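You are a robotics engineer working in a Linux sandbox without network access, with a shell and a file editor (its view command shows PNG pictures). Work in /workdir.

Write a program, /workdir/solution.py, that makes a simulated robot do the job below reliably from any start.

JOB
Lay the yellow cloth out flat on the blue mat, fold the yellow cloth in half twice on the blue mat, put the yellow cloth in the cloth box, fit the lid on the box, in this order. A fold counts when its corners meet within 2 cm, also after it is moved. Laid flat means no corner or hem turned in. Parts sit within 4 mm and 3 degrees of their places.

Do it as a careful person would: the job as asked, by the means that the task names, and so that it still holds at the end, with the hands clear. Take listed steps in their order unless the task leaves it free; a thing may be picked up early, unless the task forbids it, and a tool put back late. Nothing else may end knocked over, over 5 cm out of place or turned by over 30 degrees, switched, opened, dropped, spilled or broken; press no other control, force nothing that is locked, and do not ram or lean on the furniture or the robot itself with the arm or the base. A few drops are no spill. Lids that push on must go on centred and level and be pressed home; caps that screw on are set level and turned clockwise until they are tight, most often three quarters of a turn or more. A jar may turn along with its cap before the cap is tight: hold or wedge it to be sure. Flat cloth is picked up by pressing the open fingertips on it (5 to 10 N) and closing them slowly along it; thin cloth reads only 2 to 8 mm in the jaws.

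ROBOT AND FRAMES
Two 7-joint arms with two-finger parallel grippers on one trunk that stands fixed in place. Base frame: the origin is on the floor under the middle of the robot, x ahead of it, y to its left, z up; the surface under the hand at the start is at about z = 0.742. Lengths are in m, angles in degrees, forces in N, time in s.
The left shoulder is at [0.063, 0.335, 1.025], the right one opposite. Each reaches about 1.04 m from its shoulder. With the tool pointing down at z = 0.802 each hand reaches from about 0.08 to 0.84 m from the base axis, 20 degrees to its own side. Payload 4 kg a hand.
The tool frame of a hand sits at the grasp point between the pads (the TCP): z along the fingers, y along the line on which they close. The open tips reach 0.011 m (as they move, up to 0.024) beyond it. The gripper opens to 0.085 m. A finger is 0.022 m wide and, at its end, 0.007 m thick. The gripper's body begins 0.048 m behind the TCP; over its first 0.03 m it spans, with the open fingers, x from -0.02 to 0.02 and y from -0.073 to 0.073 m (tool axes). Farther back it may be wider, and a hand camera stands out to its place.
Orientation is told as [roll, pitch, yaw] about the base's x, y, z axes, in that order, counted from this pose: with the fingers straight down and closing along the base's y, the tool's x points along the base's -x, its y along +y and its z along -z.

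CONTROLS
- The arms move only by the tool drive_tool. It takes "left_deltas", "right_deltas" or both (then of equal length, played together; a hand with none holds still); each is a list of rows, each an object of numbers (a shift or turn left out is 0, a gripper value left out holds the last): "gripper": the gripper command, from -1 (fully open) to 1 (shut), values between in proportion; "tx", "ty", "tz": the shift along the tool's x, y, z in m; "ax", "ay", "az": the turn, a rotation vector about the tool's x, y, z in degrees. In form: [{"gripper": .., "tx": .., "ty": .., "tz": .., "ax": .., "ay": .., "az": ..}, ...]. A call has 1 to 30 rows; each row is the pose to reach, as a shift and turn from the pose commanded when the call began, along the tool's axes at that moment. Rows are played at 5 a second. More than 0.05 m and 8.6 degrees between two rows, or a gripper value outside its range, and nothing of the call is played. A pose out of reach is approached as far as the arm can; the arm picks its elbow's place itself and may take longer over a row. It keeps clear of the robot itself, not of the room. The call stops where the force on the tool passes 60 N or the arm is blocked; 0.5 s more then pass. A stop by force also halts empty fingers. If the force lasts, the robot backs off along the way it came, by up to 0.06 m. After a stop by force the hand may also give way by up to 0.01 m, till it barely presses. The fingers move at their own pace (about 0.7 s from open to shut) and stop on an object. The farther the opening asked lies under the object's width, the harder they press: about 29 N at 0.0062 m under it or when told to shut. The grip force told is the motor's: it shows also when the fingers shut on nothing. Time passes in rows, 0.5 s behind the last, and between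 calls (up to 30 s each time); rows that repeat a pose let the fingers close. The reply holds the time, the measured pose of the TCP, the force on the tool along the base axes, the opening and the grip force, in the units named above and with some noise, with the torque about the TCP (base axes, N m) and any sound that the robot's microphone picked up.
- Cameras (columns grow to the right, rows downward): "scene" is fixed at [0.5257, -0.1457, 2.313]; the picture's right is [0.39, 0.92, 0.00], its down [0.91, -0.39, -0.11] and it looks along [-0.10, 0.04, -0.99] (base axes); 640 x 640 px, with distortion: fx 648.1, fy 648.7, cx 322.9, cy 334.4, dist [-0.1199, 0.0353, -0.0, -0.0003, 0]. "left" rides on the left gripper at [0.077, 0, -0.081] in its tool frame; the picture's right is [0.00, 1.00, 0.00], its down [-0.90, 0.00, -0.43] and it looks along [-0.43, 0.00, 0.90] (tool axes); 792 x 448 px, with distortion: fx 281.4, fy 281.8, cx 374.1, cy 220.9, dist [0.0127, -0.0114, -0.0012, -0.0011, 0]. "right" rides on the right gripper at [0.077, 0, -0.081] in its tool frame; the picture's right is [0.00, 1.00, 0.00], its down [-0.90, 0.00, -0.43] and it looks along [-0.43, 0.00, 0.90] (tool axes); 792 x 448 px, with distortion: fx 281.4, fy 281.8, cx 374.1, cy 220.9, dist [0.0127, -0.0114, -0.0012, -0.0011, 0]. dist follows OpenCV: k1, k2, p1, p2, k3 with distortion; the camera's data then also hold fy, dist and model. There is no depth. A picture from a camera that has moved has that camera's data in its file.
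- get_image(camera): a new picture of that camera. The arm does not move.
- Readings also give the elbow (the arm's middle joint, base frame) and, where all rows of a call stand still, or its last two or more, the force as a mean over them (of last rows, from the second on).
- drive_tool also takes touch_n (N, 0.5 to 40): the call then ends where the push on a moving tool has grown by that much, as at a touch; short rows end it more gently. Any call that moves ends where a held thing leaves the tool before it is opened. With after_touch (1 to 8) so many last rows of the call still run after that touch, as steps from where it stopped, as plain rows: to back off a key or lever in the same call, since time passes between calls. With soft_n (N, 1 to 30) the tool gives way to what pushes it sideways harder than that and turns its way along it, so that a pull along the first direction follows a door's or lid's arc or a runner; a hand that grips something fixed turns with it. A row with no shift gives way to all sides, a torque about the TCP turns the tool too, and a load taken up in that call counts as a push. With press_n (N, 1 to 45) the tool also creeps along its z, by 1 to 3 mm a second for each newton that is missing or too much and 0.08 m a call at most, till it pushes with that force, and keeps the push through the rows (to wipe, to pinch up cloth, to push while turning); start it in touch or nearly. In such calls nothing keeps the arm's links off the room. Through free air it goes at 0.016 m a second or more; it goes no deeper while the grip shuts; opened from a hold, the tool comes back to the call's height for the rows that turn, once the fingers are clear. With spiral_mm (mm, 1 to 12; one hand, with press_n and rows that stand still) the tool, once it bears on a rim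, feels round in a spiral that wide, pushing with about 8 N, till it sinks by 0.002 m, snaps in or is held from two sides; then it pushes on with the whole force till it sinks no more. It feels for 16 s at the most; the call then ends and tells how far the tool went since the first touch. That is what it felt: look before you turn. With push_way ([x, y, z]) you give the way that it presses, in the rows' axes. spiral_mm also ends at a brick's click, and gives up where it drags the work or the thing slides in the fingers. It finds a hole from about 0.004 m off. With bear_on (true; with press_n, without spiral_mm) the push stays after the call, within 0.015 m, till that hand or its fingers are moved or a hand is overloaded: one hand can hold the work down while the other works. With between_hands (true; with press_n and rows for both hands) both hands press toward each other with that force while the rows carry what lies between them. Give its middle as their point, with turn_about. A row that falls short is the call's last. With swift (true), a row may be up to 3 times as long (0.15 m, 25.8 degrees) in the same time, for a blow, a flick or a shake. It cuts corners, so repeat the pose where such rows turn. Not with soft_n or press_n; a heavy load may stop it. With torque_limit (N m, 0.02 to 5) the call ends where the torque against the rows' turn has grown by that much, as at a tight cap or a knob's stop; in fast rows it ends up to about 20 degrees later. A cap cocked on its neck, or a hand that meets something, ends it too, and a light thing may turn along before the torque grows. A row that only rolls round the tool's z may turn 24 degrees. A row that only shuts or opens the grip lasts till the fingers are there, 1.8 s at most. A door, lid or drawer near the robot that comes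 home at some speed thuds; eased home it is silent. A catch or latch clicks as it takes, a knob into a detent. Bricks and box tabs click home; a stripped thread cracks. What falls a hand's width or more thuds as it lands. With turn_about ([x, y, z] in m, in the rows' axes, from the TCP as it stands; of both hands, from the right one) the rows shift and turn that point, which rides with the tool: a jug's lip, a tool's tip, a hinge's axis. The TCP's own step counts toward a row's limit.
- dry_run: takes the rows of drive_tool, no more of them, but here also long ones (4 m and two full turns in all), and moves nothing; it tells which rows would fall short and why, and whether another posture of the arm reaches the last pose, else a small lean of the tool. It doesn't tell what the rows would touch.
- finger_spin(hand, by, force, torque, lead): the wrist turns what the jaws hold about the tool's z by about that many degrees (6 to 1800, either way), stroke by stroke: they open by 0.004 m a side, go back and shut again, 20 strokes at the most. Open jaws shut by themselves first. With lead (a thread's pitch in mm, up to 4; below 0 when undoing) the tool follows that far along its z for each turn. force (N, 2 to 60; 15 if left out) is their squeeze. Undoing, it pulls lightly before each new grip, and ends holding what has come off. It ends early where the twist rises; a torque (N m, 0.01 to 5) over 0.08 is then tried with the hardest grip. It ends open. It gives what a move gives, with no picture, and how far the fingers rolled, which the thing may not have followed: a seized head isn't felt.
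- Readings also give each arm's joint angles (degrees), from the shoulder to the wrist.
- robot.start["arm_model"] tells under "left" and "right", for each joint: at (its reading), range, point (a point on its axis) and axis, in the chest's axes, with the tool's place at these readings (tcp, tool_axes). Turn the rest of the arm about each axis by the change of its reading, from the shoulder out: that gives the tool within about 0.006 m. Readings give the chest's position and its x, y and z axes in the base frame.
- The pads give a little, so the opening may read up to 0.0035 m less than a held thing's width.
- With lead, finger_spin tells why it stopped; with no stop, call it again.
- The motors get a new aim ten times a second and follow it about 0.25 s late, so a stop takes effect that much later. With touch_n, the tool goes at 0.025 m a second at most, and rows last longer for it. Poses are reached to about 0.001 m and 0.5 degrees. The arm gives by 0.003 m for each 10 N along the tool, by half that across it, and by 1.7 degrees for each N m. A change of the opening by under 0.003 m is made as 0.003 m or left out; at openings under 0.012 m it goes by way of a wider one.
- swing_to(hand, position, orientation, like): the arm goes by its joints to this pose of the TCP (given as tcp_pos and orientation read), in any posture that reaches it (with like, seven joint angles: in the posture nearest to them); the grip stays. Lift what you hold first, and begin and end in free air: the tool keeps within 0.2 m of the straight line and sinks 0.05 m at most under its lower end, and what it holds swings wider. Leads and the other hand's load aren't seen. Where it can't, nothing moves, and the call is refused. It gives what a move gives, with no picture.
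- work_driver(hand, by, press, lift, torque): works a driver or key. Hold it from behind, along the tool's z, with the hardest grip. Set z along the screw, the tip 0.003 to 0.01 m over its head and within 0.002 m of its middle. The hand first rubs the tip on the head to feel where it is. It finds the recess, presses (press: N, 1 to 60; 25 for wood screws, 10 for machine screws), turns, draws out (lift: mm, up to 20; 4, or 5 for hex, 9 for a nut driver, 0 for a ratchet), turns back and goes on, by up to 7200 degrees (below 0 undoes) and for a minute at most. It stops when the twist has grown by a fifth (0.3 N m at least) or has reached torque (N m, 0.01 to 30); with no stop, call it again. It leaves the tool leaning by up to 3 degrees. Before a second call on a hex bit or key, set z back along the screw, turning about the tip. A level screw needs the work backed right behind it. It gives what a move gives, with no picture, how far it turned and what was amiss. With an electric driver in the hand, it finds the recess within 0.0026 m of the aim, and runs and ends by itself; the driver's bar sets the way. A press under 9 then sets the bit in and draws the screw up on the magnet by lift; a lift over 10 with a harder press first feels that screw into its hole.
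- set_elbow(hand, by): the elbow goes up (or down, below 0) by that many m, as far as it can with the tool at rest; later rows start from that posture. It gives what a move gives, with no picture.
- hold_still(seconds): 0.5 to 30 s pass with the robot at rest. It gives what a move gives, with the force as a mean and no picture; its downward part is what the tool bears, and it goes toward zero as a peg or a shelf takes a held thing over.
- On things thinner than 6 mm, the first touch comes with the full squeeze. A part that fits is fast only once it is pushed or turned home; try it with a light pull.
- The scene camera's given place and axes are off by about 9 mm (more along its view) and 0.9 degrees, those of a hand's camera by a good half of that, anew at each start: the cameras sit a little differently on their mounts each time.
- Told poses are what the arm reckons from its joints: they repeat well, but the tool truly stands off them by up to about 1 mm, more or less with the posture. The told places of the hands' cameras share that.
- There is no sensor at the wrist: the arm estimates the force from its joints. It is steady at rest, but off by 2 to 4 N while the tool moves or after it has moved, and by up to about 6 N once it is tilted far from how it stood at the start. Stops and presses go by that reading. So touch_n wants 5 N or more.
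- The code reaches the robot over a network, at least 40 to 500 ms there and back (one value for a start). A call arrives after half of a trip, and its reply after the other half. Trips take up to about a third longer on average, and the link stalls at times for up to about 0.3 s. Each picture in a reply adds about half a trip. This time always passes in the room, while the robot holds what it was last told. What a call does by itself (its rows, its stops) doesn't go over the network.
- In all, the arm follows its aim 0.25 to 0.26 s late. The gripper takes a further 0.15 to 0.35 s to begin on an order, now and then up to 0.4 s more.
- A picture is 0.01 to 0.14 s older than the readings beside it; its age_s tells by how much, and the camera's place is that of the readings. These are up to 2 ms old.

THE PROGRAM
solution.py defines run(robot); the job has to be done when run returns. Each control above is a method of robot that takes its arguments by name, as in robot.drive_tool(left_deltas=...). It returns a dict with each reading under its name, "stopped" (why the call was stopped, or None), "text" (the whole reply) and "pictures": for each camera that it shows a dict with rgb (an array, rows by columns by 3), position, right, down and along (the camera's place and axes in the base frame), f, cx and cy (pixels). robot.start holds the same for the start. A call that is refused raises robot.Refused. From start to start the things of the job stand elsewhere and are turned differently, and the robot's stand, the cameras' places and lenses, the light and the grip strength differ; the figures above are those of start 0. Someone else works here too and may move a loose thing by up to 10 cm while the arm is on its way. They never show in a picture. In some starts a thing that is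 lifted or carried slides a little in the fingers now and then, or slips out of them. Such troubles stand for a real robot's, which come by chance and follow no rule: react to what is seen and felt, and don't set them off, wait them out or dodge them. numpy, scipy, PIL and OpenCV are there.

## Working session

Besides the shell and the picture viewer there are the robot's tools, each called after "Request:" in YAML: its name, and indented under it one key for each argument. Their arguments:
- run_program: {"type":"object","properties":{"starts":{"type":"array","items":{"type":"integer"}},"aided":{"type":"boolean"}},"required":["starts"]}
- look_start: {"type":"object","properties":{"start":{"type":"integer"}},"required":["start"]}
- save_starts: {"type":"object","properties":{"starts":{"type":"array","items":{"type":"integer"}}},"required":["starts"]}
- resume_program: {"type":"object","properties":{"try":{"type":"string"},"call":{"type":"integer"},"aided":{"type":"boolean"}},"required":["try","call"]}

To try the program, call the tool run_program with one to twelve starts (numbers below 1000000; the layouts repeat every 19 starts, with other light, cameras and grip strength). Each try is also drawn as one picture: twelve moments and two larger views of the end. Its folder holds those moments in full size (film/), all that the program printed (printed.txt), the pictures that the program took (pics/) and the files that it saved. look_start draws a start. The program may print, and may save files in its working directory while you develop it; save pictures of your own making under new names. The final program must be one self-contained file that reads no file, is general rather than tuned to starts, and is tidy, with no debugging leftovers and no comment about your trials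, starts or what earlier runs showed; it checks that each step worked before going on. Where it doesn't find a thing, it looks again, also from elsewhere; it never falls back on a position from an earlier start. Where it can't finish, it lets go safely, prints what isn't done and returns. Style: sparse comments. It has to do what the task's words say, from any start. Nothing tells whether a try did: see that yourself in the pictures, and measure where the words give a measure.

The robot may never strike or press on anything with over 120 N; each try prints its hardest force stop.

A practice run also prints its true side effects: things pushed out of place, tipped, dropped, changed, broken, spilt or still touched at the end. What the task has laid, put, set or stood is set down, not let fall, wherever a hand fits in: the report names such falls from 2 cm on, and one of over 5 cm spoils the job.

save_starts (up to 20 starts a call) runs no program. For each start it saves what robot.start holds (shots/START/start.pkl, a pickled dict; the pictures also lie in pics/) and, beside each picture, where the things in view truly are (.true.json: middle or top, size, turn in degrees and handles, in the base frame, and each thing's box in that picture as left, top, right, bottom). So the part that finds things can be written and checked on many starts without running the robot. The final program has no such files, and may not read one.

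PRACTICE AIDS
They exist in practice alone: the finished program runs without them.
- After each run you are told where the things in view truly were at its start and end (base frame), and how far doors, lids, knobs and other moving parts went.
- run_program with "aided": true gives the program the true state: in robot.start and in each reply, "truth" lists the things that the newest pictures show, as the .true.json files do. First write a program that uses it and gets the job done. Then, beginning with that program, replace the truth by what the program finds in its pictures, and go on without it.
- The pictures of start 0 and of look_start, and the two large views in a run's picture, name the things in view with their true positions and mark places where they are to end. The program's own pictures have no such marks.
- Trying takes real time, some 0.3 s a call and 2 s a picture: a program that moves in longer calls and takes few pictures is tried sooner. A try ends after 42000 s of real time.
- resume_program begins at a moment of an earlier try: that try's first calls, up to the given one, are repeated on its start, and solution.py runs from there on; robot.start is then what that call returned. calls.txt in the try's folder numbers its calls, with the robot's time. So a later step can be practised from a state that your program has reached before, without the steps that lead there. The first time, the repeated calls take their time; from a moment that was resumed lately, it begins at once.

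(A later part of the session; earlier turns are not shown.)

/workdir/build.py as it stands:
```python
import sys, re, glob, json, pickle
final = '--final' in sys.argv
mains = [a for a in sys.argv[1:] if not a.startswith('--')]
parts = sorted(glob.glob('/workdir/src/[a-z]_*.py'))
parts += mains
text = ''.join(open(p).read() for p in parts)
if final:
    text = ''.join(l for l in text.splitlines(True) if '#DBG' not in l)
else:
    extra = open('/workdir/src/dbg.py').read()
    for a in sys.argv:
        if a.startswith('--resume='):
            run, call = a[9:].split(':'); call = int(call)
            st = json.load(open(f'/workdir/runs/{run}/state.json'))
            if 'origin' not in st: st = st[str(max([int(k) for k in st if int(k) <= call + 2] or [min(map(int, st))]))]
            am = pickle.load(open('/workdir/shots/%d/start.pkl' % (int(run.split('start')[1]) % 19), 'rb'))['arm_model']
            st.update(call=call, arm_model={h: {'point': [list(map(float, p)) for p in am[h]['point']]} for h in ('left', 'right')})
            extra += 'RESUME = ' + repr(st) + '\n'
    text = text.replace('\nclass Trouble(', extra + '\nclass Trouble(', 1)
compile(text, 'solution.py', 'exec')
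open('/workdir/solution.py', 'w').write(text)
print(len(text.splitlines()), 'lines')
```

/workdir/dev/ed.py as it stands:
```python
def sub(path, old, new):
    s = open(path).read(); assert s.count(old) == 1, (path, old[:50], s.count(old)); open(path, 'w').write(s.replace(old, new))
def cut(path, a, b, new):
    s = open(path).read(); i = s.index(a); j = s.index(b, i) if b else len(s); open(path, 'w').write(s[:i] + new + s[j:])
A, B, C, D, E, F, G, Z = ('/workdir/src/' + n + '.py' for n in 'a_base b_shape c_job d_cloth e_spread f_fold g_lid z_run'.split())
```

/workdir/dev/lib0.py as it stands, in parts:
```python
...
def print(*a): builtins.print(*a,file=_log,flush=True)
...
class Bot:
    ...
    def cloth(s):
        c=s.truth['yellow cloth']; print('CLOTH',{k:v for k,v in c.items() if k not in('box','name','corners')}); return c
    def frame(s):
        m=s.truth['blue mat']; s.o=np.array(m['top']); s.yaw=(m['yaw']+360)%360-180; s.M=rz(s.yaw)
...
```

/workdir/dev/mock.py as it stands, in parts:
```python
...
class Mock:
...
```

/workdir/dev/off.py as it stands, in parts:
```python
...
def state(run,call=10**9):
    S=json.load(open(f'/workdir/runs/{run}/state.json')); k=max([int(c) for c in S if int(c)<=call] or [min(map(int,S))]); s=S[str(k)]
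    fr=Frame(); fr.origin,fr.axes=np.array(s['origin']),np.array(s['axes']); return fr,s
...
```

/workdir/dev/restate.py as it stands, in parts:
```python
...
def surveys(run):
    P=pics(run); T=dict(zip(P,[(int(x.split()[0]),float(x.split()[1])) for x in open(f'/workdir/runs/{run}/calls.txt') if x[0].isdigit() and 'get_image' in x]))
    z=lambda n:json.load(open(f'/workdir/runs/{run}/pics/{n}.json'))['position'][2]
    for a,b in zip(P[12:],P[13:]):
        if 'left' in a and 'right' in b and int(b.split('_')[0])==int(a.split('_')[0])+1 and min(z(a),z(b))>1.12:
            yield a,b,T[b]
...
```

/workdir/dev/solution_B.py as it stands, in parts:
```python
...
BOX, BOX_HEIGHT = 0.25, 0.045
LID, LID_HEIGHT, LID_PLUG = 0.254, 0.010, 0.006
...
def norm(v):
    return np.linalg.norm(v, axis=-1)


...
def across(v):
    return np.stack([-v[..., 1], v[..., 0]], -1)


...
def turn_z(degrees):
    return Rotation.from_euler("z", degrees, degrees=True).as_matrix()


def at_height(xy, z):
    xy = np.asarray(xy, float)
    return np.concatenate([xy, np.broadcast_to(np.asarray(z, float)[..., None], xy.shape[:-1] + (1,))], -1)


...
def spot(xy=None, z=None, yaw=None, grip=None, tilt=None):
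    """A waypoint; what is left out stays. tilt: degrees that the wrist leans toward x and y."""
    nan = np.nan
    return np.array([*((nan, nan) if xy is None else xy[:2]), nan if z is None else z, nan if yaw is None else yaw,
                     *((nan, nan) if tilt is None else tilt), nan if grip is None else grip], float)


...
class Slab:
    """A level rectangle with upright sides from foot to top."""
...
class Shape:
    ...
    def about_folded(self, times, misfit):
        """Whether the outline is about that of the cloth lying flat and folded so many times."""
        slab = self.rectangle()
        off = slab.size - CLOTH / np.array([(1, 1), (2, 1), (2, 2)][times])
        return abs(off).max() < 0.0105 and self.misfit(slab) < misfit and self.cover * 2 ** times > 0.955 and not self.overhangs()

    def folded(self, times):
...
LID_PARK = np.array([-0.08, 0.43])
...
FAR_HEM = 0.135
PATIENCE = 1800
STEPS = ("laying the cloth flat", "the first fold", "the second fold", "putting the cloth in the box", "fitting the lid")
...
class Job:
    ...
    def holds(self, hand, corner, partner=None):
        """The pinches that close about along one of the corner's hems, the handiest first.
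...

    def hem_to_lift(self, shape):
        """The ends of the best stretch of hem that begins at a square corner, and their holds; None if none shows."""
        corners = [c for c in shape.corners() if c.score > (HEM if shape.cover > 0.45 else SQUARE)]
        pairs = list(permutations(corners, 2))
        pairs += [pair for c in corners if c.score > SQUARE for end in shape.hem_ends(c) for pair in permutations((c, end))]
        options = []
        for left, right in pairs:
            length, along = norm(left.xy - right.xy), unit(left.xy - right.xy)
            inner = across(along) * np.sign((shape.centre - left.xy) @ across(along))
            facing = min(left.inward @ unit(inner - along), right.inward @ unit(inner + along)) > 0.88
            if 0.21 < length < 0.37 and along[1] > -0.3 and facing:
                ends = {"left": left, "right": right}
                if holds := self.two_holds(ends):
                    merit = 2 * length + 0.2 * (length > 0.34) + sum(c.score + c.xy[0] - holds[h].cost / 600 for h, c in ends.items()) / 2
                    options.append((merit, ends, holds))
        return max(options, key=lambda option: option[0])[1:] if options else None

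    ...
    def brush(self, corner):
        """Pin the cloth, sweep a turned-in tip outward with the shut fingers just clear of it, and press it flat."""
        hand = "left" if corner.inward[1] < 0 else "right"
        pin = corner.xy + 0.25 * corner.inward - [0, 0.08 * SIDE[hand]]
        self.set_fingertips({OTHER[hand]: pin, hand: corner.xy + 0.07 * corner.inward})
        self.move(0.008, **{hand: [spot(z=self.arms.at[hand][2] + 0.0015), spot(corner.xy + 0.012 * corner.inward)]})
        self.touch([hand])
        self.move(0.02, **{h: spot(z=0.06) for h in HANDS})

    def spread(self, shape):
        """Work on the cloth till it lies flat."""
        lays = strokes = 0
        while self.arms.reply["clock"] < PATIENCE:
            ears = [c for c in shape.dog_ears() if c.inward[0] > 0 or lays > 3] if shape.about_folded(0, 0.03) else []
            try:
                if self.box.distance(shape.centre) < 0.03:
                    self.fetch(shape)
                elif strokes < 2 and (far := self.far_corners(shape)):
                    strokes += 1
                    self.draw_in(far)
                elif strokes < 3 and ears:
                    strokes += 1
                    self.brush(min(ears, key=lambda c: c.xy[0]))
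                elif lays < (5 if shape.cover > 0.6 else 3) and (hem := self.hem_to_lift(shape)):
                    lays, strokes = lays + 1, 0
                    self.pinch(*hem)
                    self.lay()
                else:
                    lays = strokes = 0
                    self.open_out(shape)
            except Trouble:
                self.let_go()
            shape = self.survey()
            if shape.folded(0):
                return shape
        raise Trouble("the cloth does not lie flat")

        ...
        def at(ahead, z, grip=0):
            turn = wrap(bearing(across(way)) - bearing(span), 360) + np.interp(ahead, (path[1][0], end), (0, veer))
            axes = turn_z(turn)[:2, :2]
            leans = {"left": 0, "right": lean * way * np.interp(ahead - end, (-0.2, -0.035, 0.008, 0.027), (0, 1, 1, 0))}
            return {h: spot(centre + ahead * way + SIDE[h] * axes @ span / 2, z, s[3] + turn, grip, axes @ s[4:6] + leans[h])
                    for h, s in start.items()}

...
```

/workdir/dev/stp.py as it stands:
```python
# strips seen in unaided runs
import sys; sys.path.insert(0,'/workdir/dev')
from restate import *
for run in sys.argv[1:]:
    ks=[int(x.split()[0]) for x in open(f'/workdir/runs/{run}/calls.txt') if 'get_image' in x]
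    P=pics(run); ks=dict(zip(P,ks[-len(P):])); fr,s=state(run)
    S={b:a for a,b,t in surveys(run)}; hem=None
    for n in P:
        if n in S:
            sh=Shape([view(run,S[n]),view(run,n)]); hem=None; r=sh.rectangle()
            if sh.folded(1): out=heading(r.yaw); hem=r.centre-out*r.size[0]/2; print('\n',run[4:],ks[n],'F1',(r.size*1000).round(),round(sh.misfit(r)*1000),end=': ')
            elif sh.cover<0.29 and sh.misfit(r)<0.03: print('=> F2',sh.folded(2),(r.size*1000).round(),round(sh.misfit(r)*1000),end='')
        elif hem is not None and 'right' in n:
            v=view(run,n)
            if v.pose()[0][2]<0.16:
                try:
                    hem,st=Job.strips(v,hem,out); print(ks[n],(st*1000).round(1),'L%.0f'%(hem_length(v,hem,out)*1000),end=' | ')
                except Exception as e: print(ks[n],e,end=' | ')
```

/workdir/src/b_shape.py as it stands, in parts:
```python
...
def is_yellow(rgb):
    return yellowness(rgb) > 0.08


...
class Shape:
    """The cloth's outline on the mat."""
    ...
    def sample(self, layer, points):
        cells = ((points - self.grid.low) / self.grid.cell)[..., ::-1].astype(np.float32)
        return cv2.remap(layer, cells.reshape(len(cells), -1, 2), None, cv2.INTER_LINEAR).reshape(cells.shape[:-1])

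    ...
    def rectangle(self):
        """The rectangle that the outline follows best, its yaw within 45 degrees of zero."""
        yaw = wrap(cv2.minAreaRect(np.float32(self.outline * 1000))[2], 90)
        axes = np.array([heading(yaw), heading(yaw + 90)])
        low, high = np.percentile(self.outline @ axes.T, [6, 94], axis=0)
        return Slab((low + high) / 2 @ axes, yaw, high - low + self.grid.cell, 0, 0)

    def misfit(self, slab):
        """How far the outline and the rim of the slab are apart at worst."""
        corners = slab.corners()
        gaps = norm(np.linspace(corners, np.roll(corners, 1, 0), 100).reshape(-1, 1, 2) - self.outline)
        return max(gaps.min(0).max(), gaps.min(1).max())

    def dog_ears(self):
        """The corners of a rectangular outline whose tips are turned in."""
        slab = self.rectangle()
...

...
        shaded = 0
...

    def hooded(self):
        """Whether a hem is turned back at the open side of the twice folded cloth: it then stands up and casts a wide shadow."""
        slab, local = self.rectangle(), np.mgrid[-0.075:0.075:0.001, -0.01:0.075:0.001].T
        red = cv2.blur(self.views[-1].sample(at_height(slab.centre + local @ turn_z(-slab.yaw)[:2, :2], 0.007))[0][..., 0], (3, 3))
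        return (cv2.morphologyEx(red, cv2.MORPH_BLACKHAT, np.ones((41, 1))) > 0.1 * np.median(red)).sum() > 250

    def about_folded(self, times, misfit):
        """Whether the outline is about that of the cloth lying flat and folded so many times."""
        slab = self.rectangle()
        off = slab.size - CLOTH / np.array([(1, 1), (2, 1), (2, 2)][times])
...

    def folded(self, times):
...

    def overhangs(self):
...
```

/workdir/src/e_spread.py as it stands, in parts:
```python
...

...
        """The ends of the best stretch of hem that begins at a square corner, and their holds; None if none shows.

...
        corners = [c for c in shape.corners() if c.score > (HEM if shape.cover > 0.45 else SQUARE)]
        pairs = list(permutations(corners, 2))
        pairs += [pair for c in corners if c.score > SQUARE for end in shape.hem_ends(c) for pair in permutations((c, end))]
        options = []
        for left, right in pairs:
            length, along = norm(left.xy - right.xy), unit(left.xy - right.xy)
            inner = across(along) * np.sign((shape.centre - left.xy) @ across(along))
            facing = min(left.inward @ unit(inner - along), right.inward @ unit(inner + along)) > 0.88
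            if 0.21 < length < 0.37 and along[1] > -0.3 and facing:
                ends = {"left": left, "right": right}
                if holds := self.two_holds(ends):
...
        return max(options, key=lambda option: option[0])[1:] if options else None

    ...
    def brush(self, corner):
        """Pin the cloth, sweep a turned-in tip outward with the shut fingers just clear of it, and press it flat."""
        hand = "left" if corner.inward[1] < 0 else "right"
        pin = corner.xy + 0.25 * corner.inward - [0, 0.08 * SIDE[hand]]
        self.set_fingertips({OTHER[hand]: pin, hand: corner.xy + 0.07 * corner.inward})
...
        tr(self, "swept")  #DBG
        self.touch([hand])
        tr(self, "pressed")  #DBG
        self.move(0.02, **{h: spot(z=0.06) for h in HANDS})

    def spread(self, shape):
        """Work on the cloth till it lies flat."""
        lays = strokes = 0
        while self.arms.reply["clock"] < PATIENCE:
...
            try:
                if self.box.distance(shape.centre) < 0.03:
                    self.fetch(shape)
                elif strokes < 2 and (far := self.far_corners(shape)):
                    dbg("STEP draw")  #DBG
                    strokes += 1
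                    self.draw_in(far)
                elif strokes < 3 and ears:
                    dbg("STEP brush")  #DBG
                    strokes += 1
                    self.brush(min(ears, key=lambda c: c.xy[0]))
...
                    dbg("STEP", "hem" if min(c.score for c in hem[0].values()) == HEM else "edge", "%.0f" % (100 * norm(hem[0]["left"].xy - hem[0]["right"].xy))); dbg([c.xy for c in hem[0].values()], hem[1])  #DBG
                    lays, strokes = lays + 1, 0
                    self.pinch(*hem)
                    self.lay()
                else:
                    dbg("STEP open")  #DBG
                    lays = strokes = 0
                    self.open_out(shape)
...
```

```bash
cd /workdir && python3 - <<'E'
import sys; sys.path.insert(0,'dev')
from ed import *
sub(B,'''    def hooded(self):
''','''    def turned_up(self, corner):
        """Whether a turned-in tip lies on top, where it casts a shadow on the cloth."""
        places = corner.xy + np.mgrid[0:0.05:0.001, -0.035:0.035:0.001].T @ np.array([corner.inward, across(corner.inward)])
        shaded = 0
        for view in self.views:
            rgb = view.sample(at_height(places, 0.002))[0]
            red = cv2.blur(rgb[..., 0], (3, 3))[cv2.erode(is_yellow(rgb).astype(np.uint8), np.ones((7, 7))) > 0]
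            shaded += red.size and (red < 0.85 * np.median(red)).sum()
        return shaded > 18

    def hooded(self):
''')
sub(B,'''        return abs(off).max() < 0.0105 and self.misfit(slab) < misfit and self.cover * 2 ** times > 0.955 and not self.overhangs()
''','''        sized = -0.0105 < off.min() and off.max() < (0.0145 if times == 2 else 0.0105)
        return sized and self.misfit(slab) < misfit and self.cover * 2 ** times > 0.955 and not self.overhangs()
''')
sub(E,"def hem_to_lift(self, shape):","def hem_to_lift(self, shape, near):")
sub(E,'''and their holds; None if none shows."""
''','''and their holds; None if none shows.

        near: whether a near hem is better than a far one."""
''')
sub(E,'''                    merit = 2 * length + 0.2 * (length > 0.34) + sum(c.score + c.xy[0] - holds[h].cost / 600 for h, c in ends.items()) / 2
                    options.append((merit, ends, holds))
''','''                    ease = np.mean([c.score + (-1 if near else 1) * c.xy[0] - holds[h].cost / 600 for h, c in ends.items()])
                    options.append((2 * length + 0.2 * (length > 0.34) + ease, ends, holds))
''')
sub(E,'''            ears = [c for c in shape.dog_ears() if c.inward[0] > 0 or lays > 3] if shape.about_folded(0, 0.03) else []
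''','''            ears, halved = [], not lays and shape.about_folded(1, 0.03)
            if shape.about_folded(0, 0.03):
                ears, lays = [c for c in shape.dog_ears() if c.inward[0] > 0 or shape.turned_up(c)], 1
''')
sub(E,"self.hem_to_lift(shape))","self.hem_to_lift(shape, halved))")
sub(E,"spot(z=self.arms.at[hand][2] + 0.0015)","spot(z=self.arms.at[hand][2] + 0.003)")
E
cat > dev/chk.py <<'E'
import sys; sys.path.insert(0,'/workdir/dev')
from restate import *
from mock import Mock
for run,calls in (('103_start104',(220,365,429,491,576,634,702)),('103_start106',(188,274)),('103_start113',(120,153,290)),('103_start112',(395,428)),('097_start79',(203,)),('098_start75',(217,)),('102_start98',(501,))):
    r=Mock(int(run.split('start')[1])%19); j=Job(r); r.job=j; fr,s=state(run); j.frame.origin,j.frame.axes=fr.origin,fr.axes
    j.lid=Slab(LID_PARK,0,LID,0.01,0.01); j.box=Slab(*s['box'],BOX,0.002,BOX_HEIGHT)
    for a,b,t in surveys(run):
        if t[0] in calls:
            sh=Shape([view(run,a),view(run,b)]); rc=sh.rectangle(); h=sh.about_folded(1,0.03); hem=j.hem_to_lift(sh,h)
            print(run,t[0],'F2',sh.folded(2),'halved',h,'up',[sh.turned_up(c) for c in sh.dog_ears()] if sh.about_folded(0,.03) else '',hem and [((c.xy-rc.centre)@turn_z(rc.yaw)[:2,:2]*1000).round() for c in hem[0].values()],hem and [round(x.cost) for x in hem[1].values()])
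E
python3 dev/chk.py; python3 dev/mock.py | tail -8; python3 build.py --final
```

```text
103_start104 220 F2 False halved False up  None None
103_start104 365 F2 True halved False up  None None
103_start104 429 F2 False halved False up [np.False_] [array([180., 175.]), array([-173.,  176.])] [129, 0]
103_start104 491 F2 False halved False up [np.True_] [array([ 176., -178.]), array([-175., -171.])] [17, 2]
103_start104 576 F2 False halved False up [np.True_] [array([ 178., -171.]), array([-174., -174.])] [19, 2]
103_start104 634 F2 False halved True up  [array([-70., 177.]), array([ -84., -175.])] [4, 1]
103_start104 702 F2 False halved True up  [array([-85., 173.]), array([ -81., -181.])] [4, 2]
103_start106 188 F2 False halved True up  [array([-79., 173.]), array([ -78., -177.])] [1, 2]
103_start106 274 F2 False halved True up  [array([-77., 181.]), array([ -82., -178.])] [2, 1]
103_start113 120 F2 False halved False up [np.False_] [array([-174.,  175.]), array([178., 175.])] [0, 53]
103_start113 153 F2 False halved False up [np.True_] [array([-176.,  173.]), array([178., 174.])] [1, 76]
103_start113 290 F2 False halved True up  [array([-85., 178.]), array([ -79., -173.])] [1, 1]
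103_start112 395 F2 False halved False up [np.False_] [array([ 177., -172.]), array([-175., -173.])] [3, 1]
103_start112 428 F2 False halved False up [np.True_] [array([160., 176.]), array([ 175., -176.])] [7, 3]
097_start79 203 F2 False halved True up  [array([ 89., 177.]), array([  89., -171.])] [1, 2]
098_start75 217 F2 False halved True up  [array([-85., 175.]), array([ -88., -165.])] [0, 12]
102_start98 501 F2 False halved True up  [array([-80., 173.]), array([ -80., -174.])] [0, 1]
spread trouble the cloth does not lie flat 237
spread2 ok 31
fetch ok 9
f1 ok 14
f2 trouble the lower layer does not show 55
stow ok 16
w ok 7
1522 lines
```

```bash
cd /workdir && cp solution.py dev/solution_C0.py && printf 'def run(robot):\n    robot.hold_still(seconds=0.5)\n' > solution.py
```

```text
(no output)
```

Request:
resume_program:
  try: "102_start90"
  call: 1
  aided: true

```text
start 90: the program ran to its end; ended at 3 s after 1 calls; force stops 0; side effects: none; picture: runs/104_start90/film.png
truly, at the start (base frame, m): yellow cloth middle [0.558, -0.072, 0.765], its own corners [[0.532, -0.048, 0.742], [0.47, -0.13, 0.751], [0.571, -0.126, 0.759], [0.689, 0.025, 0.745]], 22% lying open; blue mat top [0.543, -0.043, 0.742], turned -179.0 degrees; cloth box top [0.504, -0.388, 0.746], turned -89.0 degrees; box lid middle [0.577, 0.323, 0.761], turned -31.0 degrees; cloth box middle [0.504, -0.388, 0.764], turned -89.0 degrees
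truly, at the end (base frame, m): yellow cloth middle [0.558, -0.072, 0.765], its own corners [[0.532, -0.048, 0.742], [0.47, -0.13, 0.751], [0.571, -0.126, 0.759], [0.689, 0.025, 0.745]], 22% lying open; blue mat top [0.543, -0.043, 0.742], turned -179.0 degrees; cloth box top [0.504, -0.388, 0.746], turned -89.0 degrees; box lid middle [0.577, 0.323, 0.761], turned -31.0 degrees; cloth box middle [0.504, -0.388, 0.764], turned -89.0 degrees; short steel stub middle [0.411, 0.6, 0.758], turned -89.0 degrees; flanged steel tube middle [0.491, 0.607, 0.77], turned -89.0 degrees
```

```bash
cd /workdir && cp dev/solution_C0.py solution.py && wc -l solution.py
```

```text
1522 solution.py
```

```bash
cd /workdir && python3 - <<'E'
import sys,re; sys.path.insert(0,'dev')
from ed import *
sub(C,"PATIENCE = 1800","PATIENCE = 2700  # seconds, after which the cloth is not laid out anew")
s=open('build.py').read()
s=s.replace("compile(text,","text = re.sub(r'\\n{4,}', '\\n\\n\\n', text)\ncompile(text,")
open('build.py','w').write(s)
E
python3 build.py --final && cp solution.py dev/solution_C.py && diff dev/solution_B.py solution.py; awk 'length>138' solution.py
```

```text
1521 lines
541d540
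< 
659a659,668
>     def turned_up(self, corner):
>         """Whether a turned-in tip lies on top, where it casts a shadow on the cloth."""
>         places = corner.xy + np.mgrid[0:0.05:0.001, -0.035:0.035:0.001].T @ np.array([corner.inward, across(corner.inward)])
>         shaded = 0
>         for view in self.views:
>             rgb = view.sample(at_height(places, 0.002))[0]
>             red = cv2.blur(rgb[..., 0], (3, 3))[cv2.erode(is_yellow(rgb).astype(np.uint8), np.ones((7, 7))) > 0]
>             shaded += red.size and (red < 0.85 * np.median(red)).sum()
>         return shaded > 18
> 
670c679,680
<         return abs(off).max() < 0.0105 and self.misfit(slab) < misfit and self.cover * 2 ** times > 0.955 and not self.overhangs()
---
>         sized = -0.0105 < off.min() and off.max() < (0.0145 if times == 2 else 0.0105)
>         return sized and self.misfit(slab) < misfit and self.cover * 2 ** times > 0.955 and not self.overhangs()
685c695
< PATIENCE = 1800
---
> PATIENCE = 2700  # seconds, after which the cloth is not laid out anew
1059,1060c1069,1072
<     def hem_to_lift(self, shape):
<         """The ends of the best stretch of hem that begins at a square corner, and their holds; None if none shows."""
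---
>     def hem_to_lift(self, shape, near):
>         """The ends of the best stretch of hem that begins at a square corner, and their holds; None if none shows.
> 
>         near: whether a near hem is better than a far one."""
1072,1073c1084,1085
<                     merit = 2 * length + 0.2 * (length > 0.34) + sum(c.score + c.xy[0] - holds[h].cost / 600 for h, c in ends.items()) / 2
<                     options.append((merit, ends, holds))
---
>                     ease = np.mean([c.score + (-1 if near else 1) * c.xy[0] - holds[h].cost / 600 for h, c in ends.items()])
>                     options.append((2 * length + 0.2 * (length > 0.34) + ease, ends, holds))
1105c1117
<         self.move(0.008, **{hand: [spot(z=self.arms.at[hand][2] + 0.0015), spot(corner.xy + 0.012 * corner.inward)]})
---
>         self.move(0.008, **{hand: [spot(z=self.arms.at[hand][2] + 0.003), spot(corner.xy + 0.012 * corner.inward)]})
1113c1125,1127
<             ears = [c for c in shape.dog_ears() if c.inward[0] > 0 or lays > 3] if shape.about_folded(0, 0.03) else []
---
>             ears, halved = [], not lays and shape.about_folded(1, 0.03)
>             if shape.about_folded(0, 0.03):
>                 ears, lays = [c for c in shape.dog_ears() if c.inward[0] > 0 or shape.turned_up(c)], 1
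1123c1137
<                 elif lays < (5 if shape.cover > 0.6 else 3) and (hem := self.hem_to_lift(shape)):
---
>                 elif lays < (5 if shape.cover > 0.6 else 3) and (hem := self.hem_to_lift(shape, halved)):
```

Request:
run_program:
  starts: [114,115,116,117,118,119,120,121,122,123,124,125]
  aided: false

```text
start 114: the program ran to its end; ended at 557 s after 268 calls; force stops 0; side effects: none; picture: runs/105_start114/film.png
truly, at the start (base frame, m): yellow cloth middle [0.453, -0.203, 0.761], its own corners [[0.423, -0.176, 0.743], [0.344, -0.227, 0.75], [0.434, -0.273, 0.743], [0.575, -0.105, 0.743]], 25% lying open; blue mat top [0.453, -0.121, 0.742], turned 178.0 degrees; cloth box top [0.396, -0.464, 0.746], turned -92.0 degrees; box lid middle [0.485, 0.258, 0.761], turned -78.0 degrees; cloth box middle [0.396, -0.464, 0.764], turned -92.0 degrees
truly, at the end (base frame, m): yellow cloth middle [0.395, -0.47, 0.75], its own corners [[0.311, -0.378, 0.749], [0.311, -0.388, 0.758], [0.315, -0.39, 0.747], [0.332, -0.392, 0.75]], 26% lying open; blue mat top [0.453, -0.121, 0.742], turned 178.0 degrees; cloth box top [0.396, -0.464, 0.746], turned -92.0 degrees; box lid middle [0.395, -0.467, 0.799], turned -92.0 degrees; cloth box middle [0.396, -0.464, 0.764], turned -92.0 degrees; flanged steel tube middle [0.437, 0.53, 0.77], turned -92.0 degrees; short steel stub middle [0.357, 0.528, 0.758], turned -92.0 degrees; small copper blank middle [0.54, 0.509, 0.77], turned -2.0 degrees; flanged steel tube middle [0.369, 0.603, 0.77], turned -92.0 degrees; small copper blank middle [0.541, 0.553, 0.77], turned -2.0 degrees; bronze bellows middle [0.449, 0.605, 0.777], turned -92.0 degrees; large steel blank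 middle [0.543, 0.597, 0.777], turned -2.0 degrees

start 115: the program ran to its end; ended at 590 s after 311 calls; force stops 0; side effects: none; picture: runs/105_start115/film.png
truly, at the start (base frame, m): yellow cloth middle [0.502, -0.035, 0.761], its own corners [[0.467, -0.006, 0.743], [0.407, -0.074, 0.745], [0.493, -0.112, 0.743], [0.623, 0.081, 0.743]], 27% lying open; blue mat top [0.556, -0.048, 0.742], turned -174.0 degrees; cloth box top [0.543, -0.396, 0.746], turned -84.0 degrees; box lid middle [0.572, 0.291, 0.761], turned 13.0 degrees; cloth box middle [0.543, -0.396, 0.764], turned -84.0 degrees
truly, at the end (base frame, m): yellow cloth middle [0.539, -0.387, 0.749], its own corners [[0.444, -0.309, 0.747], [0.453, -0.307, 0.747], [0.448, -0.315, 0.747], [0.451, -0.312, 0.749]], 25% lying open; blue mat top [0.556, -0.048, 0.742], turned -174.0 degrees; cloth box top [0.543, -0.396, 0.746], turned -84.0 degrees; box lid middle [0.542, -0.395, 0.799], turned 6.0 degrees; cloth box middle [0.543, -0.396, 0.764], turned -84.0 degrees; flanged steel tube middle [0.456, 0.596, 0.77], turned -84.0 degrees; short steel stub middle [0.377, 0.583, 0.758], turned -84.0 degrees; small copper blank middle [0.561, 0.588, 0.77], turned 6.0 degrees; flanged steel tube middle [0.379, 0.659, 0.77], turned -84.0 degrees; bronze bellows middle [0.458, 0.672, 0.777], turned -84.0 degrees; small copper blank middle [0.557, 0.632, 0.77], turned 6.0 degrees; large steel blank middle [0.552, 0.676, 0.777], turned 6.0 degrees

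start 116: the program ran to its end; ended at 492 s after 260 calls; force stops 0; side effects: none; picture: runs/105_start116/film.png
truly, at the start (base frame, m): yellow cloth middle [0.472, -0.063, 0.759], its own corners [[0.447, -0.051, 0.743], [0.395, -0.132, 0.749], [0.512, -0.124, 0.743], [0.536, 0.069, 0.743]], 26% lying open; blue mat top [0.538, -0.014, 0.742], turned 179.0 degrees; cloth box top [0.486, -0.358, 0.746], turned -91.0 degrees; box lid middle [0.523, 0.299, 0.761], turned -30.0 degrees; cloth box middle [0.486, -0.358, 0.764], turned -91.0 degrees
truly, at the end (base frame, m): yellow cloth middle [0.483, -0.365, 0.749], its own corners [[0.403, -0.275, 0.751], [0.404, -0.284, 0.747], [0.403, -0.275, 0.748], [0.404, -0.273, 0.749]], 25% lying open; blue mat top [0.538, -0.014, 0.742], turned 179.0 degrees; cloth box top [0.486, -0.358, 0.746], turned -91.0 degrees; box lid middle [0.487, -0.358, 0.799], turned -1.0 degrees; cloth box middle [0.486, -0.358, 0.764], turned -91.0 degrees; flanged steel tube middle [0.511, 0.637, 0.77], turned -91.0 degrees; short steel stub middle [0.431, 0.633, 0.758], turned -91.0 degrees; small copper blank middle [0.615, 0.618, 0.77], turned -1.0 degrees; flanged steel tube middle [0.442, 0.708, 0.77], turned -91.0 degrees; bronze bellows middle [0.522, 0.712, 0.777], turned -91.0 degrees; small copper blank middle [0.615, 0.662, 0.77], turned -1.0 degrees; large steel blank middle [0.616, 0.706, 0.777], turned -1.0 degrees

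start 117: the program ran to its end; ended at 774 s after 335 calls; force stops 0; side effects: none; picture: runs/105_start117/film.png
truly, at the start (base frame, m): yellow cloth middle [0.557, -0.044, 0.762], its own corners [[0.52, -0.025, 0.743], [0.468, -0.076, 0.762], [0.552, -0.115, 0.748], [0.678, 0.067, 0.744]], 22% lying open; blue mat top [0.593, -0.047, 0.742], turned 173.0 degrees; cloth box top [0.505, -0.383, 0.746], turned -97.0 degrees; box lid middle [0.71, 0.291, 0.761], turned 74.0 degrees; cloth box middle [0.505, -0.383, 0.764], turned -97.0 degrees
truly, at the end (base frame, m): yellow cloth middle [0.499, -0.381, 0.749], its own corners [[0.421, -0.287, 0.748], [0.424, -0.287, 0.748], [0.423, -0.297, 0.75], [0.422, -0.291, 0.747]], 25% lying open; blue mat top [0.593, -0.047, 0.742], turned 173.0 degrees; cloth box top [0.505, -0.383, 0.746], turned -97.0 degrees; box lid middle [0.505, -0.386, 0.799], turned 83.0 degrees; cloth box middle [0.505, -0.383, 0.764], turned -97.0 degrees; flanged steel tube middle [0.635, 0.604, 0.77], turned -97.0 degrees; short steel stub middle [0.555, 0.608, 0.758], turned -97.0 degrees; small copper blank middle [0.736, 0.573, 0.77], turned -7.0 degrees; flanged steel tube middle [0.574, 0.682, 0.77], turned -97.0 degrees; bronze bellows middle [0.654, 0.677, 0.777], turned -97.0 degrees; small copper blank middle [0.741, 0.617, 0.77], turned -7.0 degrees; large steel blank middle [0.746, 0.661, 0.777], turned -7.0 degrees

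start 118: the program ran to its end; ended at 454 s after 241 calls; force stops 0; side effects: none; picture: runs/105_start118/film.png
truly, at the start (base frame, m): yellow cloth middle [0.494, -0.106, 0.762], its own corners [[0.462, -0.06, 0.744], [0.386, -0.131, 0.75], [0.467, -0.173, 0.743], [0.639, -0.023, 0.743]], 27% lying open; blue mat top [0.572, -0.089, 0.742], turned 177.0 degrees; cloth box top [0.509, -0.431, 0.746], turned -93.0 degrees; box lid middle [0.579, 0.255, 0.761], turned 173.0 degrees; cloth box middle [0.509, -0.431, 0.764], turned -93.0 degrees
truly, at the end (base frame, m): yellow cloth middle [0.514, -0.423, 0.749], its own corners [[0.427, -0.338, 0.75], [0.442, -0.331, 0.747], [0.444, -0.327, 0.747], [0.441, -0.328, 0.752]], 27% lying open; blue mat top [0.572, -0.089, 0.742], turned 177.0 degrees; cloth box top [0.509, -0.431, 0.746], turned -93.0 degrees; box lid middle [0.511, -0.431, 0.799], turned 177.0 degrees; cloth box middle [0.509, -0.431, 0.764], turned -93.0 degrees; flanged steel tube middle [0.567, 0.563, 0.77], turned -93.0 degrees; short steel stub middle [0.487, 0.561, 0.758], turned -93.0 degrees; small copper blank middle [0.67, 0.54, 0.77], turned -3.0 degrees; flanged steel tube middle [0.501, 0.636, 0.77], turned -93.0 degrees; small copper blank middle [0.672, 0.584, 0.77], turned -3.0 degrees; bronze bellows middle [0.581, 0.637, 0.777], turned -93.0 degrees; large steel blank middle [0.674, 0.628, 0.777], turned -3.0 degrees

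start 119: the program ran to its end; ended at 502 s after 257 calls; force stops 0; side effects: none; picture: runs/105_start119/film.png
truly, at the start (base frame, m): yellow cloth middle [0.586, 0.03, 0.761], its own corners [[0.542, 0.056, 0.743], [0.5, -0.036, 0.754], [0.602, -0.052, 0.743], [0.661, 0.177, 0.743]], 33% lying open; blue mat top [0.526, 0.081, 0.742], turned -173.0 degrees; cloth box top [0.521, -0.266, 0.746], turned -83.0 degrees; box lid middle [0.477, 0.416, 0.761], turned -56.0 degrees; cloth box middle [0.521, -0.266, 0.764], turned -83.0 degrees
truly, at the end (base frame, m): yellow cloth middle [0.516, -0.259, 0.749], its own corners [[0.418, -0.196, 0.747], [0.42, -0.19, 0.748], [0.414, -0.188, 0.749], [0.425, -0.188, 0.75]], 26% lying open; blue mat top [0.526, 0.081, 0.742], turned -173.0 degrees; cloth box top [0.521, -0.266, 0.746], turned -83.0 degrees; box lid middle [0.522, -0.267, 0.799], turned -83.0 degrees; cloth box middle [0.521, -0.266, 0.764], turned -83.0 degrees; flanged steel tube middle [0.41, 0.723, 0.77], turned -83.0 degrees; short steel stub middle [0.332, 0.708, 0.758], turned -83.0 degrees; small copper blank middle [0.516, 0.718, 0.77], turned 7.0 degrees; flanged steel tube middle [0.332, 0.784, 0.77], turned -83.0 degrees; bronze bellows middle [0.411, 0.799, 0.777], turned -83.0 degrees; small copper blank middle [0.51, 0.761, 0.77], turned 7.0 degrees; large steel blank middle [0.505, 0.805, 0.777], turned 7.0 degrees

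start 120: the program ran to its end; ended at 507 s after 262 calls; force stops 0; side effects: none; picture: runs/105_start120/film.png
truly, at the start (base frame, m): yellow cloth middle [0.549, 0.107, 0.761], its own corners [[0.512, 0.133, 0.742], [0.448, 0.062, 0.752], [0.546, 0.023, 0.743], [0.656, 0.195, 0.743]], 29% lying open; blue mat top [0.567, 0.136, 0.742], turned -173.0 degrees; cloth box top [0.56, -0.212, 0.746], turned -83.0 degrees; box lid middle [0.563, 0.466, 0.761], turned 149.0 degrees; cloth box middle [0.56, -0.212, 0.764], turned -83.0 degrees
truly, at the end (base frame, m): yellow cloth middle [0.554, -0.207, 0.749], its own corners [[0.459, -0.131, 0.752], [0.46, -0.132, 0.751], [0.459, -0.135, 0.747], [0.466, -0.132, 0.759]], 26% lying open; blue mat top [0.567, 0.136, 0.742], turned -173.0 degrees; cloth box top [0.56, -0.212, 0.746], turned -83.0 degrees; box lid middle [0.562, -0.21, 0.799], turned -174.0 degrees; cloth box middle [0.56, -0.212, 0.764], turned -83.0 degrees; flanged steel tube middle [0.457, 0.779, 0.77], turned -83.0 degrees; short steel stub middle [0.378, 0.765, 0.758], turned -83.0 degrees; small copper blank middle [0.562, 0.772, 0.77], turned 7.0 degrees; small copper blank middle [0.557, 0.816, 0.77], turned 7.0 degrees; large steel blank middle [0.552, 0.86, 0.777], turned 6.0 degrees

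start 121: the program ran to its end; ended at 782 s after 361 calls; force stops 0; side effects: none; picture: runs/105_start121/film.png
truly, at the start (base frame, m): yellow cloth middle [0.402, -0.094, 0.76], its own corners [[0.37, -0.073, 0.743], [0.302, -0.135, 0.757], [0.418, -0.166, 0.743], [0.466, 0.047, 0.743]], 29% lying open; blue mat top [0.456, -0.074, 0.742], turned -177.0 degrees; cloth box top [0.43, -0.42, 0.746], turned -87.0 degrees; box lid middle [0.505, 0.264, 0.761], turned 142.0 degrees; cloth box middle [0.43, -0.42, 0.764], turned -87.0 degrees
truly, at the end (base frame, m): yellow cloth middle [0.426, -0.41, 0.749], its own corners [[0.323, -0.336, 0.748], [0.337, -0.332, 0.747], [0.34, -0.338, 0.747], [0.335, -0.335, 0.751]], 26% lying open; blue mat top [0.456, -0.074, 0.742], turned -177.0 degrees; cloth box top [0.43, -0.42, 0.746], turned -87.0 degrees; box lid middle [0.429, -0.422, 0.799], turned -177.0 degrees; cloth box middle [0.43, -0.42, 0.764], turned -87.0 degrees; flanged steel tube middle [0.381, 0.574, 0.77], turned -87.0 degrees; short steel stub middle [0.302, 0.564, 0.758], turned -87.0 degrees; small copper blank middle [0.486, 0.562, 0.77], turned 3.0 degrees; flanged steel tube middle [0.307, 0.64, 0.77], turned -87.0 degrees; small copper blank middle [0.483, 0.606, 0.77], turned 3.0 degrees; bronze bellows middle [0.387, 0.649, 0.777], turned -87.0 degrees; large steel blank middle [0.481, 0.65, 0.777], turned 3.0 degrees

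start 122: the program ran to its end; ended at 472 s after 255 calls; force stops 0; side effects: none; picture: runs/105_start122/film.png
truly, at the start (base frame, m): yellow cloth middle [0.378, -0.008, 0.762], its own corners [[0.351, 0.022, 0.742], [0.291, -0.063, 0.745], [0.365, -0.087, 0.743], [0.484, 0.103, 0.743]], 26% lying open; blue mat top [0.446, 0.025, 0.742], turned -177.0 degrees; cloth box top [0.419, -0.322, 0.746], turned -87.0 degrees; box lid middle [0.429, 0.371, 0.761], turned -14.0 degrees; cloth box middle [0.419, -0.322, 0.764], turned -87.0 degrees
truly, at the end (base frame, m): yellow cloth middle [0.42, -0.316, 0.75], its own corners [[0.329, -0.236, 0.754], [0.341, -0.231, 0.747], [0.343, -0.223, 0.747], [0.341, -0.225, 0.749]], 26% lying open; blue mat top [0.446, 0.025, 0.742], turned -177.0 degrees; cloth box top [0.419, -0.322, 0.746], turned -87.0 degrees; box lid middle [0.421, -0.32, 0.799], turned 3.0 degrees; cloth box middle [0.419, -0.322, 0.764], turned -87.0 degrees; flanged steel tube middle [0.374, 0.673, 0.77], turned -87.0 degrees; short steel stub middle [0.294, 0.663, 0.758], turned -87.0 degrees; small copper blank middle [0.478, 0.661, 0.77], turned 3.0 degrees; small copper blank middle [0.476, 0.705, 0.77], turned 3.0 degrees; large steel blank middle [0.473, 0.749, 0.777], turned 3.0 degrees

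start 123: the program ran to its end; ended at 439 s after 253 calls; force stops 0; side effects: none; picture: runs/105_start123/film.png
truly, at the start (base frame, m): yellow cloth middle [0.618, 0.098, 0.761], its own corners [[0.58, 0.123, 0.743], [0.517, 0.055, 0.752], [0.611, 0.02, 0.743], [0.758, 0.184, 0.743]], 25% lying open; blue mat top [0.644, 0.049, 0.742], turned -175.0 degrees; cloth box top [0.627, -0.298, 0.746], turned -85.0 degrees; box lid middle [0.669, 0.429, 0.761], turned -168.0 degrees; cloth box middle [0.627, -0.298, 0.764], turned -85.0 degrees
truly, at the end (base frame, m): yellow cloth middle [0.622, -0.307, 0.749], its own corners [[0.528, -0.231, 0.751], [0.536, -0.24, 0.747], [0.533, -0.228, 0.747], [0.533, -0.227, 0.75]], 26% lying open; blue mat top [0.644, 0.049, 0.742], turned -175.0 degrees; cloth box top [0.627, -0.298, 0.746], turned -85.0 degrees; box lid middle [0.628, -0.298, 0.799], turned -175.0 degrees; cloth box middle [0.627, -0.298, 0.764], turned -85.0 degrees; flanged steel tube middle [0.552, 0.695, 0.77], turned -85.0 degrees; short steel stub middle [0.473, 0.683, 0.758], turned -85.0 degrees; small copper blank middle [0.657, 0.686, 0.77], turned 5.0 degrees; flanged steel tube middle [0.476, 0.759, 0.77], turned -85.0 degrees; bronze bellows middle [0.555, 0.77, 0.777], turned -85.0 degrees; small copper blank middle [0.653, 0.73, 0.77], turned 5.0 degrees; large steel blank middle [0.649, 0.773, 0.777], turned 5.0 degrees

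start 124: the program ran to its end; ended at 575 s after 298 calls; force stops 0; side effects: none; picture: runs/105_start124/film.png
truly, at the start (base frame, m): yellow cloth middle [0.454, 0.008, 0.759], its own corners [[0.424, 0.048, 0.742], [0.358, -0.033, 0.751], [0.498, -0.059, 0.747], [0.517, 0.138, 0.746]], 31% lying open; blue mat top [0.461, -0.048, 0.742], turned -176.0 degrees; cloth box top [0.436, -0.394, 0.746], turned -86.0 degrees; box lid middle [0.404, 0.31, 0.761], turned -125.0 degrees; cloth box middle [0.436, -0.394, 0.764], turned -86.0 degrees
truly, at the end (base frame, m): yellow cloth middle [0.433, -0.412, 0.749], its own corners [[0.346, -0.325, 0.749], [0.356, -0.327, 0.75], [0.348, -0.327, 0.748], [0.351, -0.324, 0.749]], 26% lying open; blue mat top [0.461, -0.048, 0.742], turned -176.0 degrees; cloth box top [0.436, -0.394, 0.746], turned -86.0 degrees; box lid middle [0.435, -0.395, 0.799], turned -86.0 degrees; cloth box middle [0.436, -0.394, 0.764], turned -86.0 degrees; flanged steel tube middle [0.384, 0.6, 0.77], turned -86.0 degrees; short steel stub middle [0.304, 0.59, 0.758], turned -86.0 degrees; small copper blank middle [0.488, 0.588, 0.77], turned 4.0 degrees; small copper blank middle [0.486, 0.632, 0.77], turned 4.0 degrees; large steel blank middle [0.483, 0.676, 0.777], turned 4.0 degrees

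start 125: the program ran to its end; ended at 574 s after 265 calls; force stops 0; side effects: none; picture: runs/105_start125/film.png
truly, at the start (base frame, m): yellow cloth middle [0.54, -0.019, 0.762], its own corners [[0.499, -0.015, 0.743], [0.465, -0.084, 0.748], [0.551, -0.105, 0.748], [0.639, 0.129, 0.743]], 26% lying open; blue mat top [0.531, -0.002, 0.742], turned -178.0 degrees; cloth box top [0.498, -0.348, 0.746], turned -88.0 degrees; box lid middle [0.465, 0.425, 0.761], turned -106.0 degrees; cloth box middle [0.498, -0.348, 0.764], turned -88.0 degrees
truly, at the end (base frame, m): yellow cloth middle [0.497, -0.354, 0.749], its own corners [[0.415, -0.272, 0.747], [0.411, -0.271, 0.751], [0.404, -0.271, 0.75], [0.417, -0.27, 0.747]], 25% lying open; blue mat top [0.531, -0.002, 0.742], turned -178.0 degrees; cloth box top [0.498, -0.348, 0.746], turned -88.0 degrees; box lid middle [0.5, -0.349, 0.799], turned -88.0 degrees; cloth box middle [0.498, -0.348, 0.764], turned -88.0 degrees; flanged steel tube middle [0.469, 0.647, 0.77], turned -88.0 degrees; short steel stub middle [0.389, 0.639, 0.758], turned -88.0 degrees; small copper blank middle [0.573, 0.633, 0.77], turned 2.0 degrees; flanged steel tube middle [0.396, 0.714, 0.77], turned -88.0 degrees; bronze bellows middle [0.476, 0.722, 0.777], turned -88.0 degrees; small copper blank middle [0.571, 0.677, 0.77], turned 2.0 degrees; large steel blank middle [0.57, 0.721, 0.777], turned 2.0 degrees
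```

```bash
cd /workdir && python3 - <<'E'
import numpy as np, itertools
C={114:[[0.311, -0.378, 0.749], [0.311, -0.388, 0.758], [0.315, -0.39, 0.747], [0.332, -0.392, 0.75]],
115:[[0.444, -0.309, 0.747], [0.453, -0.307, 0.747], [0.448, -0.315, 0.747], [0.451, -0.312, 0.749]],
116:[[0.403, -0.275, 0.751], [0.404, -0.284, 0.747], [0.403, -0.275, 0.748], [0.404, -0.273, 0.749]],
117:[[0.421, -0.287, 0.748], [0.424, -0.287, 0.748], [0.423, -0.297, 0.75], [0.422, -0.291, 0.747]],
118:[[0.427, -0.338, 0.75], [0.442, -0.331, 0.747], [0.444, -0.327, 0.747], [0.441, -0.328, 0.752]],
119:[[0.418, -0.196, 0.747], [0.42, -0.19, 0.748], [0.414, -0.188, 0.749], [0.425, -0.188, 0.75]],
120:[[0.459, -0.131, 0.752], [0.46, -0.132, 0.751], [0.459, -0.135, 0.747], [0.466, -0.132, 0.759]],
121:[[0.323, -0.336, 0.748], [0.337, -0.332, 0.747], [0.34, -0.338, 0.747], [0.335, -0.335, 0.751]],
122:[[0.329, -0.236, 0.754], [0.341, -0.231, 0.747], [0.343, -0.223, 0.747], [0.341, -0.225, 0.749]],
123:[[0.528, -0.231, 0.751], [0.536, -0.24, 0.747], [0.533, -0.228, 0.747], [0.533, -0.227, 0.75]],
124:[[0.346, -0.325, 0.749], [0.356, -0.327, 0.75], [0.348, -0.327, 0.748], [0.351, -0.324, 0.749]],
125:[[0.415, -0.272, 0.747], [0.411, -0.271, 0.751], [0.404, -0.271, 0.75], [0.417, -0.27, 0.747]]}
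for k,c in C.items():
    c=np.array(c); print(k, 'G %.1f'%max(np.linalg.norm(a-b)*1000 for a in c for b in c), ' '.join('%d%d:%.1f'%(i,j,np.linalg.norm(c[i]-c[j])*1000) for i,j in itertools.combinations(range(4),2)))
E
python3 dev/restate.py $(cd runs; ls -d 105_start*); python3 dev/stp.py $(cd runs; ls -d 105_start*); echo; python3 dev/stag.py $(cd runs; ls -d 105_start*) | grep -v sight | tr '\n' ';'
```

```text
114 G 25.3 01:13.5 02:12.8 03:25.3 12:11.9 13:22.8 23:17.4
115 G 9.4 01:9.2 02:7.2 03:7.9 12:9.4 13:5.7 23:4.7
116 G 11.2 01:9.9 02:3.0 03:3.0 12:9.1 13:11.2 23:2.4
117 G 10.4 01:3.0 02:10.4 03:4.2 12:10.2 13:4.6 23:6.8
118 G 20.5 01:16.8 02:20.5 03:17.3 12:4.5 13:5.9 23:5.9
119 G 11.0 01:6.4 02:9.2 03:11.0 12:6.4 13:5.7 23:11.0
120 G 14.2 01:1.7 02:6.4 03:9.9 12:5.1 13:10.0 23:14.2
121 G 17.1 01:14.6 02:17.1 03:12.4 12:6.7 13:5.4 23:7.1
122 G 20.3 01:14.8 02:20.3 03:17.0 12:8.2 13:6.3 23:3.5
123 G 13.7 01:12.7 02:7.1 03:6.5 12:12.4 13:13.7 23:3.2
124 G 10.2 01:10.2 02:3.0 03:5.1 12:8.2 13:5.9 23:4.4
125 G 13.4 01:5.7 02:11.4 03:2.8 12:7.1 13:7.3 23:13.4
105_start114 7 38 74 95 104F0 120F1 152F2 185F2
105_start115 9 38 77 97 133 152 172 181F0 197F1 235F2
105_start116 7 45 81 101 121 130F0 146F1 185F2
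105_start117 9 38 71 93 115 138 160 169F0 185F1 229F2
105_start118 6 38 72 93 102F0 118F1 157F2
105_start119 7 38 73 93 113 122F0 138F1 182F2
105_start120 8 38 72 90 110 119 130F0 146F1 186F2
105_start121 9 38 74 94 115 135 157 166F0 182F1 233F2
105_start122 6 38 88 109 118F0 134F1 172F2
105_start123 6 38 72 92 101F0 117F1 161F2
105_start124 8 38 74 95 123 144 153F0 169F1 215F2
105_start125 7 38 72 95 116 148F0 164F1 189F2

 start114 120 F1 [182. 356.] 6: 122 [0. 0. 0.] L358 | 129 [2.  1.5 1.8] L356 | 135 [4.5 7.  6.5] L354 | 137 [4.5 7.  6.5] L353 | => F2 True [182. 185.] 16=> F2 True [183. 182.] 20
 start115 197 F1 [182. 358.] 10: 199 [0. 0. 0.] L356 | 206 [2.3 0.8 2. ] L357 | 212 [6.3 6.3 5.8] L358 | 218 [6.3 7.8 7. ] L358 | 220 [6.  7.  6.8] L357 | => F2 True [182. 181.] 13
 start116 146 F1 [184. 360.] 6: 148 [0. 0. 0.] L356 | 155 [3.8 0.  0. ] L350 | 162 [4.  3.  4.3] L354 | 168 [7.8 8.5 7.5] L356 | 170 [7.3 8.5 7.3] L355 | => F2 True [180. 185.] 8
 start117 185 F1 [183. 357.] 8: 187 [0. 0. 0.] L350 | 194 [0.8 0.  0. ] L350 | 201 [5.5 4.8 5.5] L353 | 207 [6.3 6.5 6.5] L353 | 213 [7.5 7.8 7.3] L353 | 215 [7.3 7.8 7.5] L354 | => F2 True [180. 183.] 11
 start118 118 F1 [184. 359.] 14: 120 [0. 0. 0.] L359 | 127 [0. 0. 0.] L360 | 134 [7.5 6.5 6. ] L359 | 140 [8.  7.5 6.5] L359 | 142 [8.  7.5 7. ] L358 | => F2 True [183. 179.] 9
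 start119 138 F1 [182. 359.] 6: 140 [0. 0. 0.] L358 | 147 [0. 0. 0.] L357 | 154 [4.5 4.  7.8] L356 | 160 [6.  6.5 8.3] L357 | 166 [6.5 7.5 9.5] L355 | 168 [6.3 7.3 9. ] L357 | => F2 True [183. 181.] 9
 start120 146 F1 [181. 359.] 6: 148 [0. 0. 0.] L355 | 158 [4.5 2.5 3.3] L354 | 164 [6.5 6.  5. ] L354 | 170 [7.3 8.  6.8] L353 | 172 [7.3 8.  6.5] L353 | => F2 True [181. 183.] 9
 start121 182 F1 [182. 357.] 7: 184 [0. 0. 0.] L351 | 191 [0. 0. 0.] L349 | 198 [6.5 4.8 6. ] L351 | 204 [7.5 5.8 6.5] L351 | 210 [8.  6.8 7.8] L351 | 216 [8.3 7.5 7.8] L351 | 218 [8.  7.5 8. ] L351 | => F2 True [182. 178.] 8
 start122 134 F1 [181. 358.] 14: 136 [0. 0. 0.] L360 | 143 [6.8 5.5 4. ] L359 | 149 [7.3 6.8 5.5] L358 | 155 [7.5 7.5 5.5] L358 | 157 [7.5 7.3 5.5] L357 | => F2 True [182. 181.] 11
 start123 117 F1 [180. 360.] 13: 119 [0. 0. 0.] L360 | 129 [4.  2.5 0. ] L355 | 139 [4.3 3.5 3.5] L355 | 145 [6.3 7.3 5.8] L356 | 147 [6.  7.  5.8] L357 | => F2 True [182. 180.] 9
 start124 169 F1 [185. 356.] 6: 171 [0. 0. 0.] L353 | 178 [3. 0. 0.] L351 | 185 [5.3 4.8 8. ] L354 | 191 [5.8 6.  8.3] L355 | 197 [6.  7.3 8.5] L355 | 199 [6.5 7.  8. ] L354 | => F2 True [183. 180.] 9
 start125 164 F1 [180. 357.] 5: 166 [0. 0. 0.] L355 | 173 [9.5 9.  8.8] L360 | 175 [9.5 9.  8.5] L360 | => F2 True [186. 177.] 13
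114:155 10,4 ap15;114:172 9,5 ap13;114:188 9,5 ap14;114:210 13,3 ap20;114:218 9,0 ap14;115:238 8,3 ap8;115:261 6,5 ap8;116:188 7,0 ap7;116:210 0,0 ap1;117:232 10,7 ap14;117:249 18,6 ap18;117:257 11,5 ap11;117:277 13,2 ap16;117:285 12,7 ap15;118:160 0,6 ap7;118:183 20,5 ap30;118:191 11,5 ap17;119:185 0,10 ap10;119:207 0,9 ap9;120:55 18,40 ap43;120:189 3,7 ap13;120:212 0,5 ap14;121:236 0,14 ap14;121:244 0,8 ap8;121:266 0,9 ap14;122:175 0,6 ap7;122:197 23,0 ap33;122:205 12,5 ap17;123:164 0,7 ap8;123:186 16,0 ap16;123:194 10,6 ap11;124:218 0,10 ap10;124:240 0,18 ap18;124:248 2,8 ap8;125:192 0,7 ap7;125:215 0,7 ap7;
```

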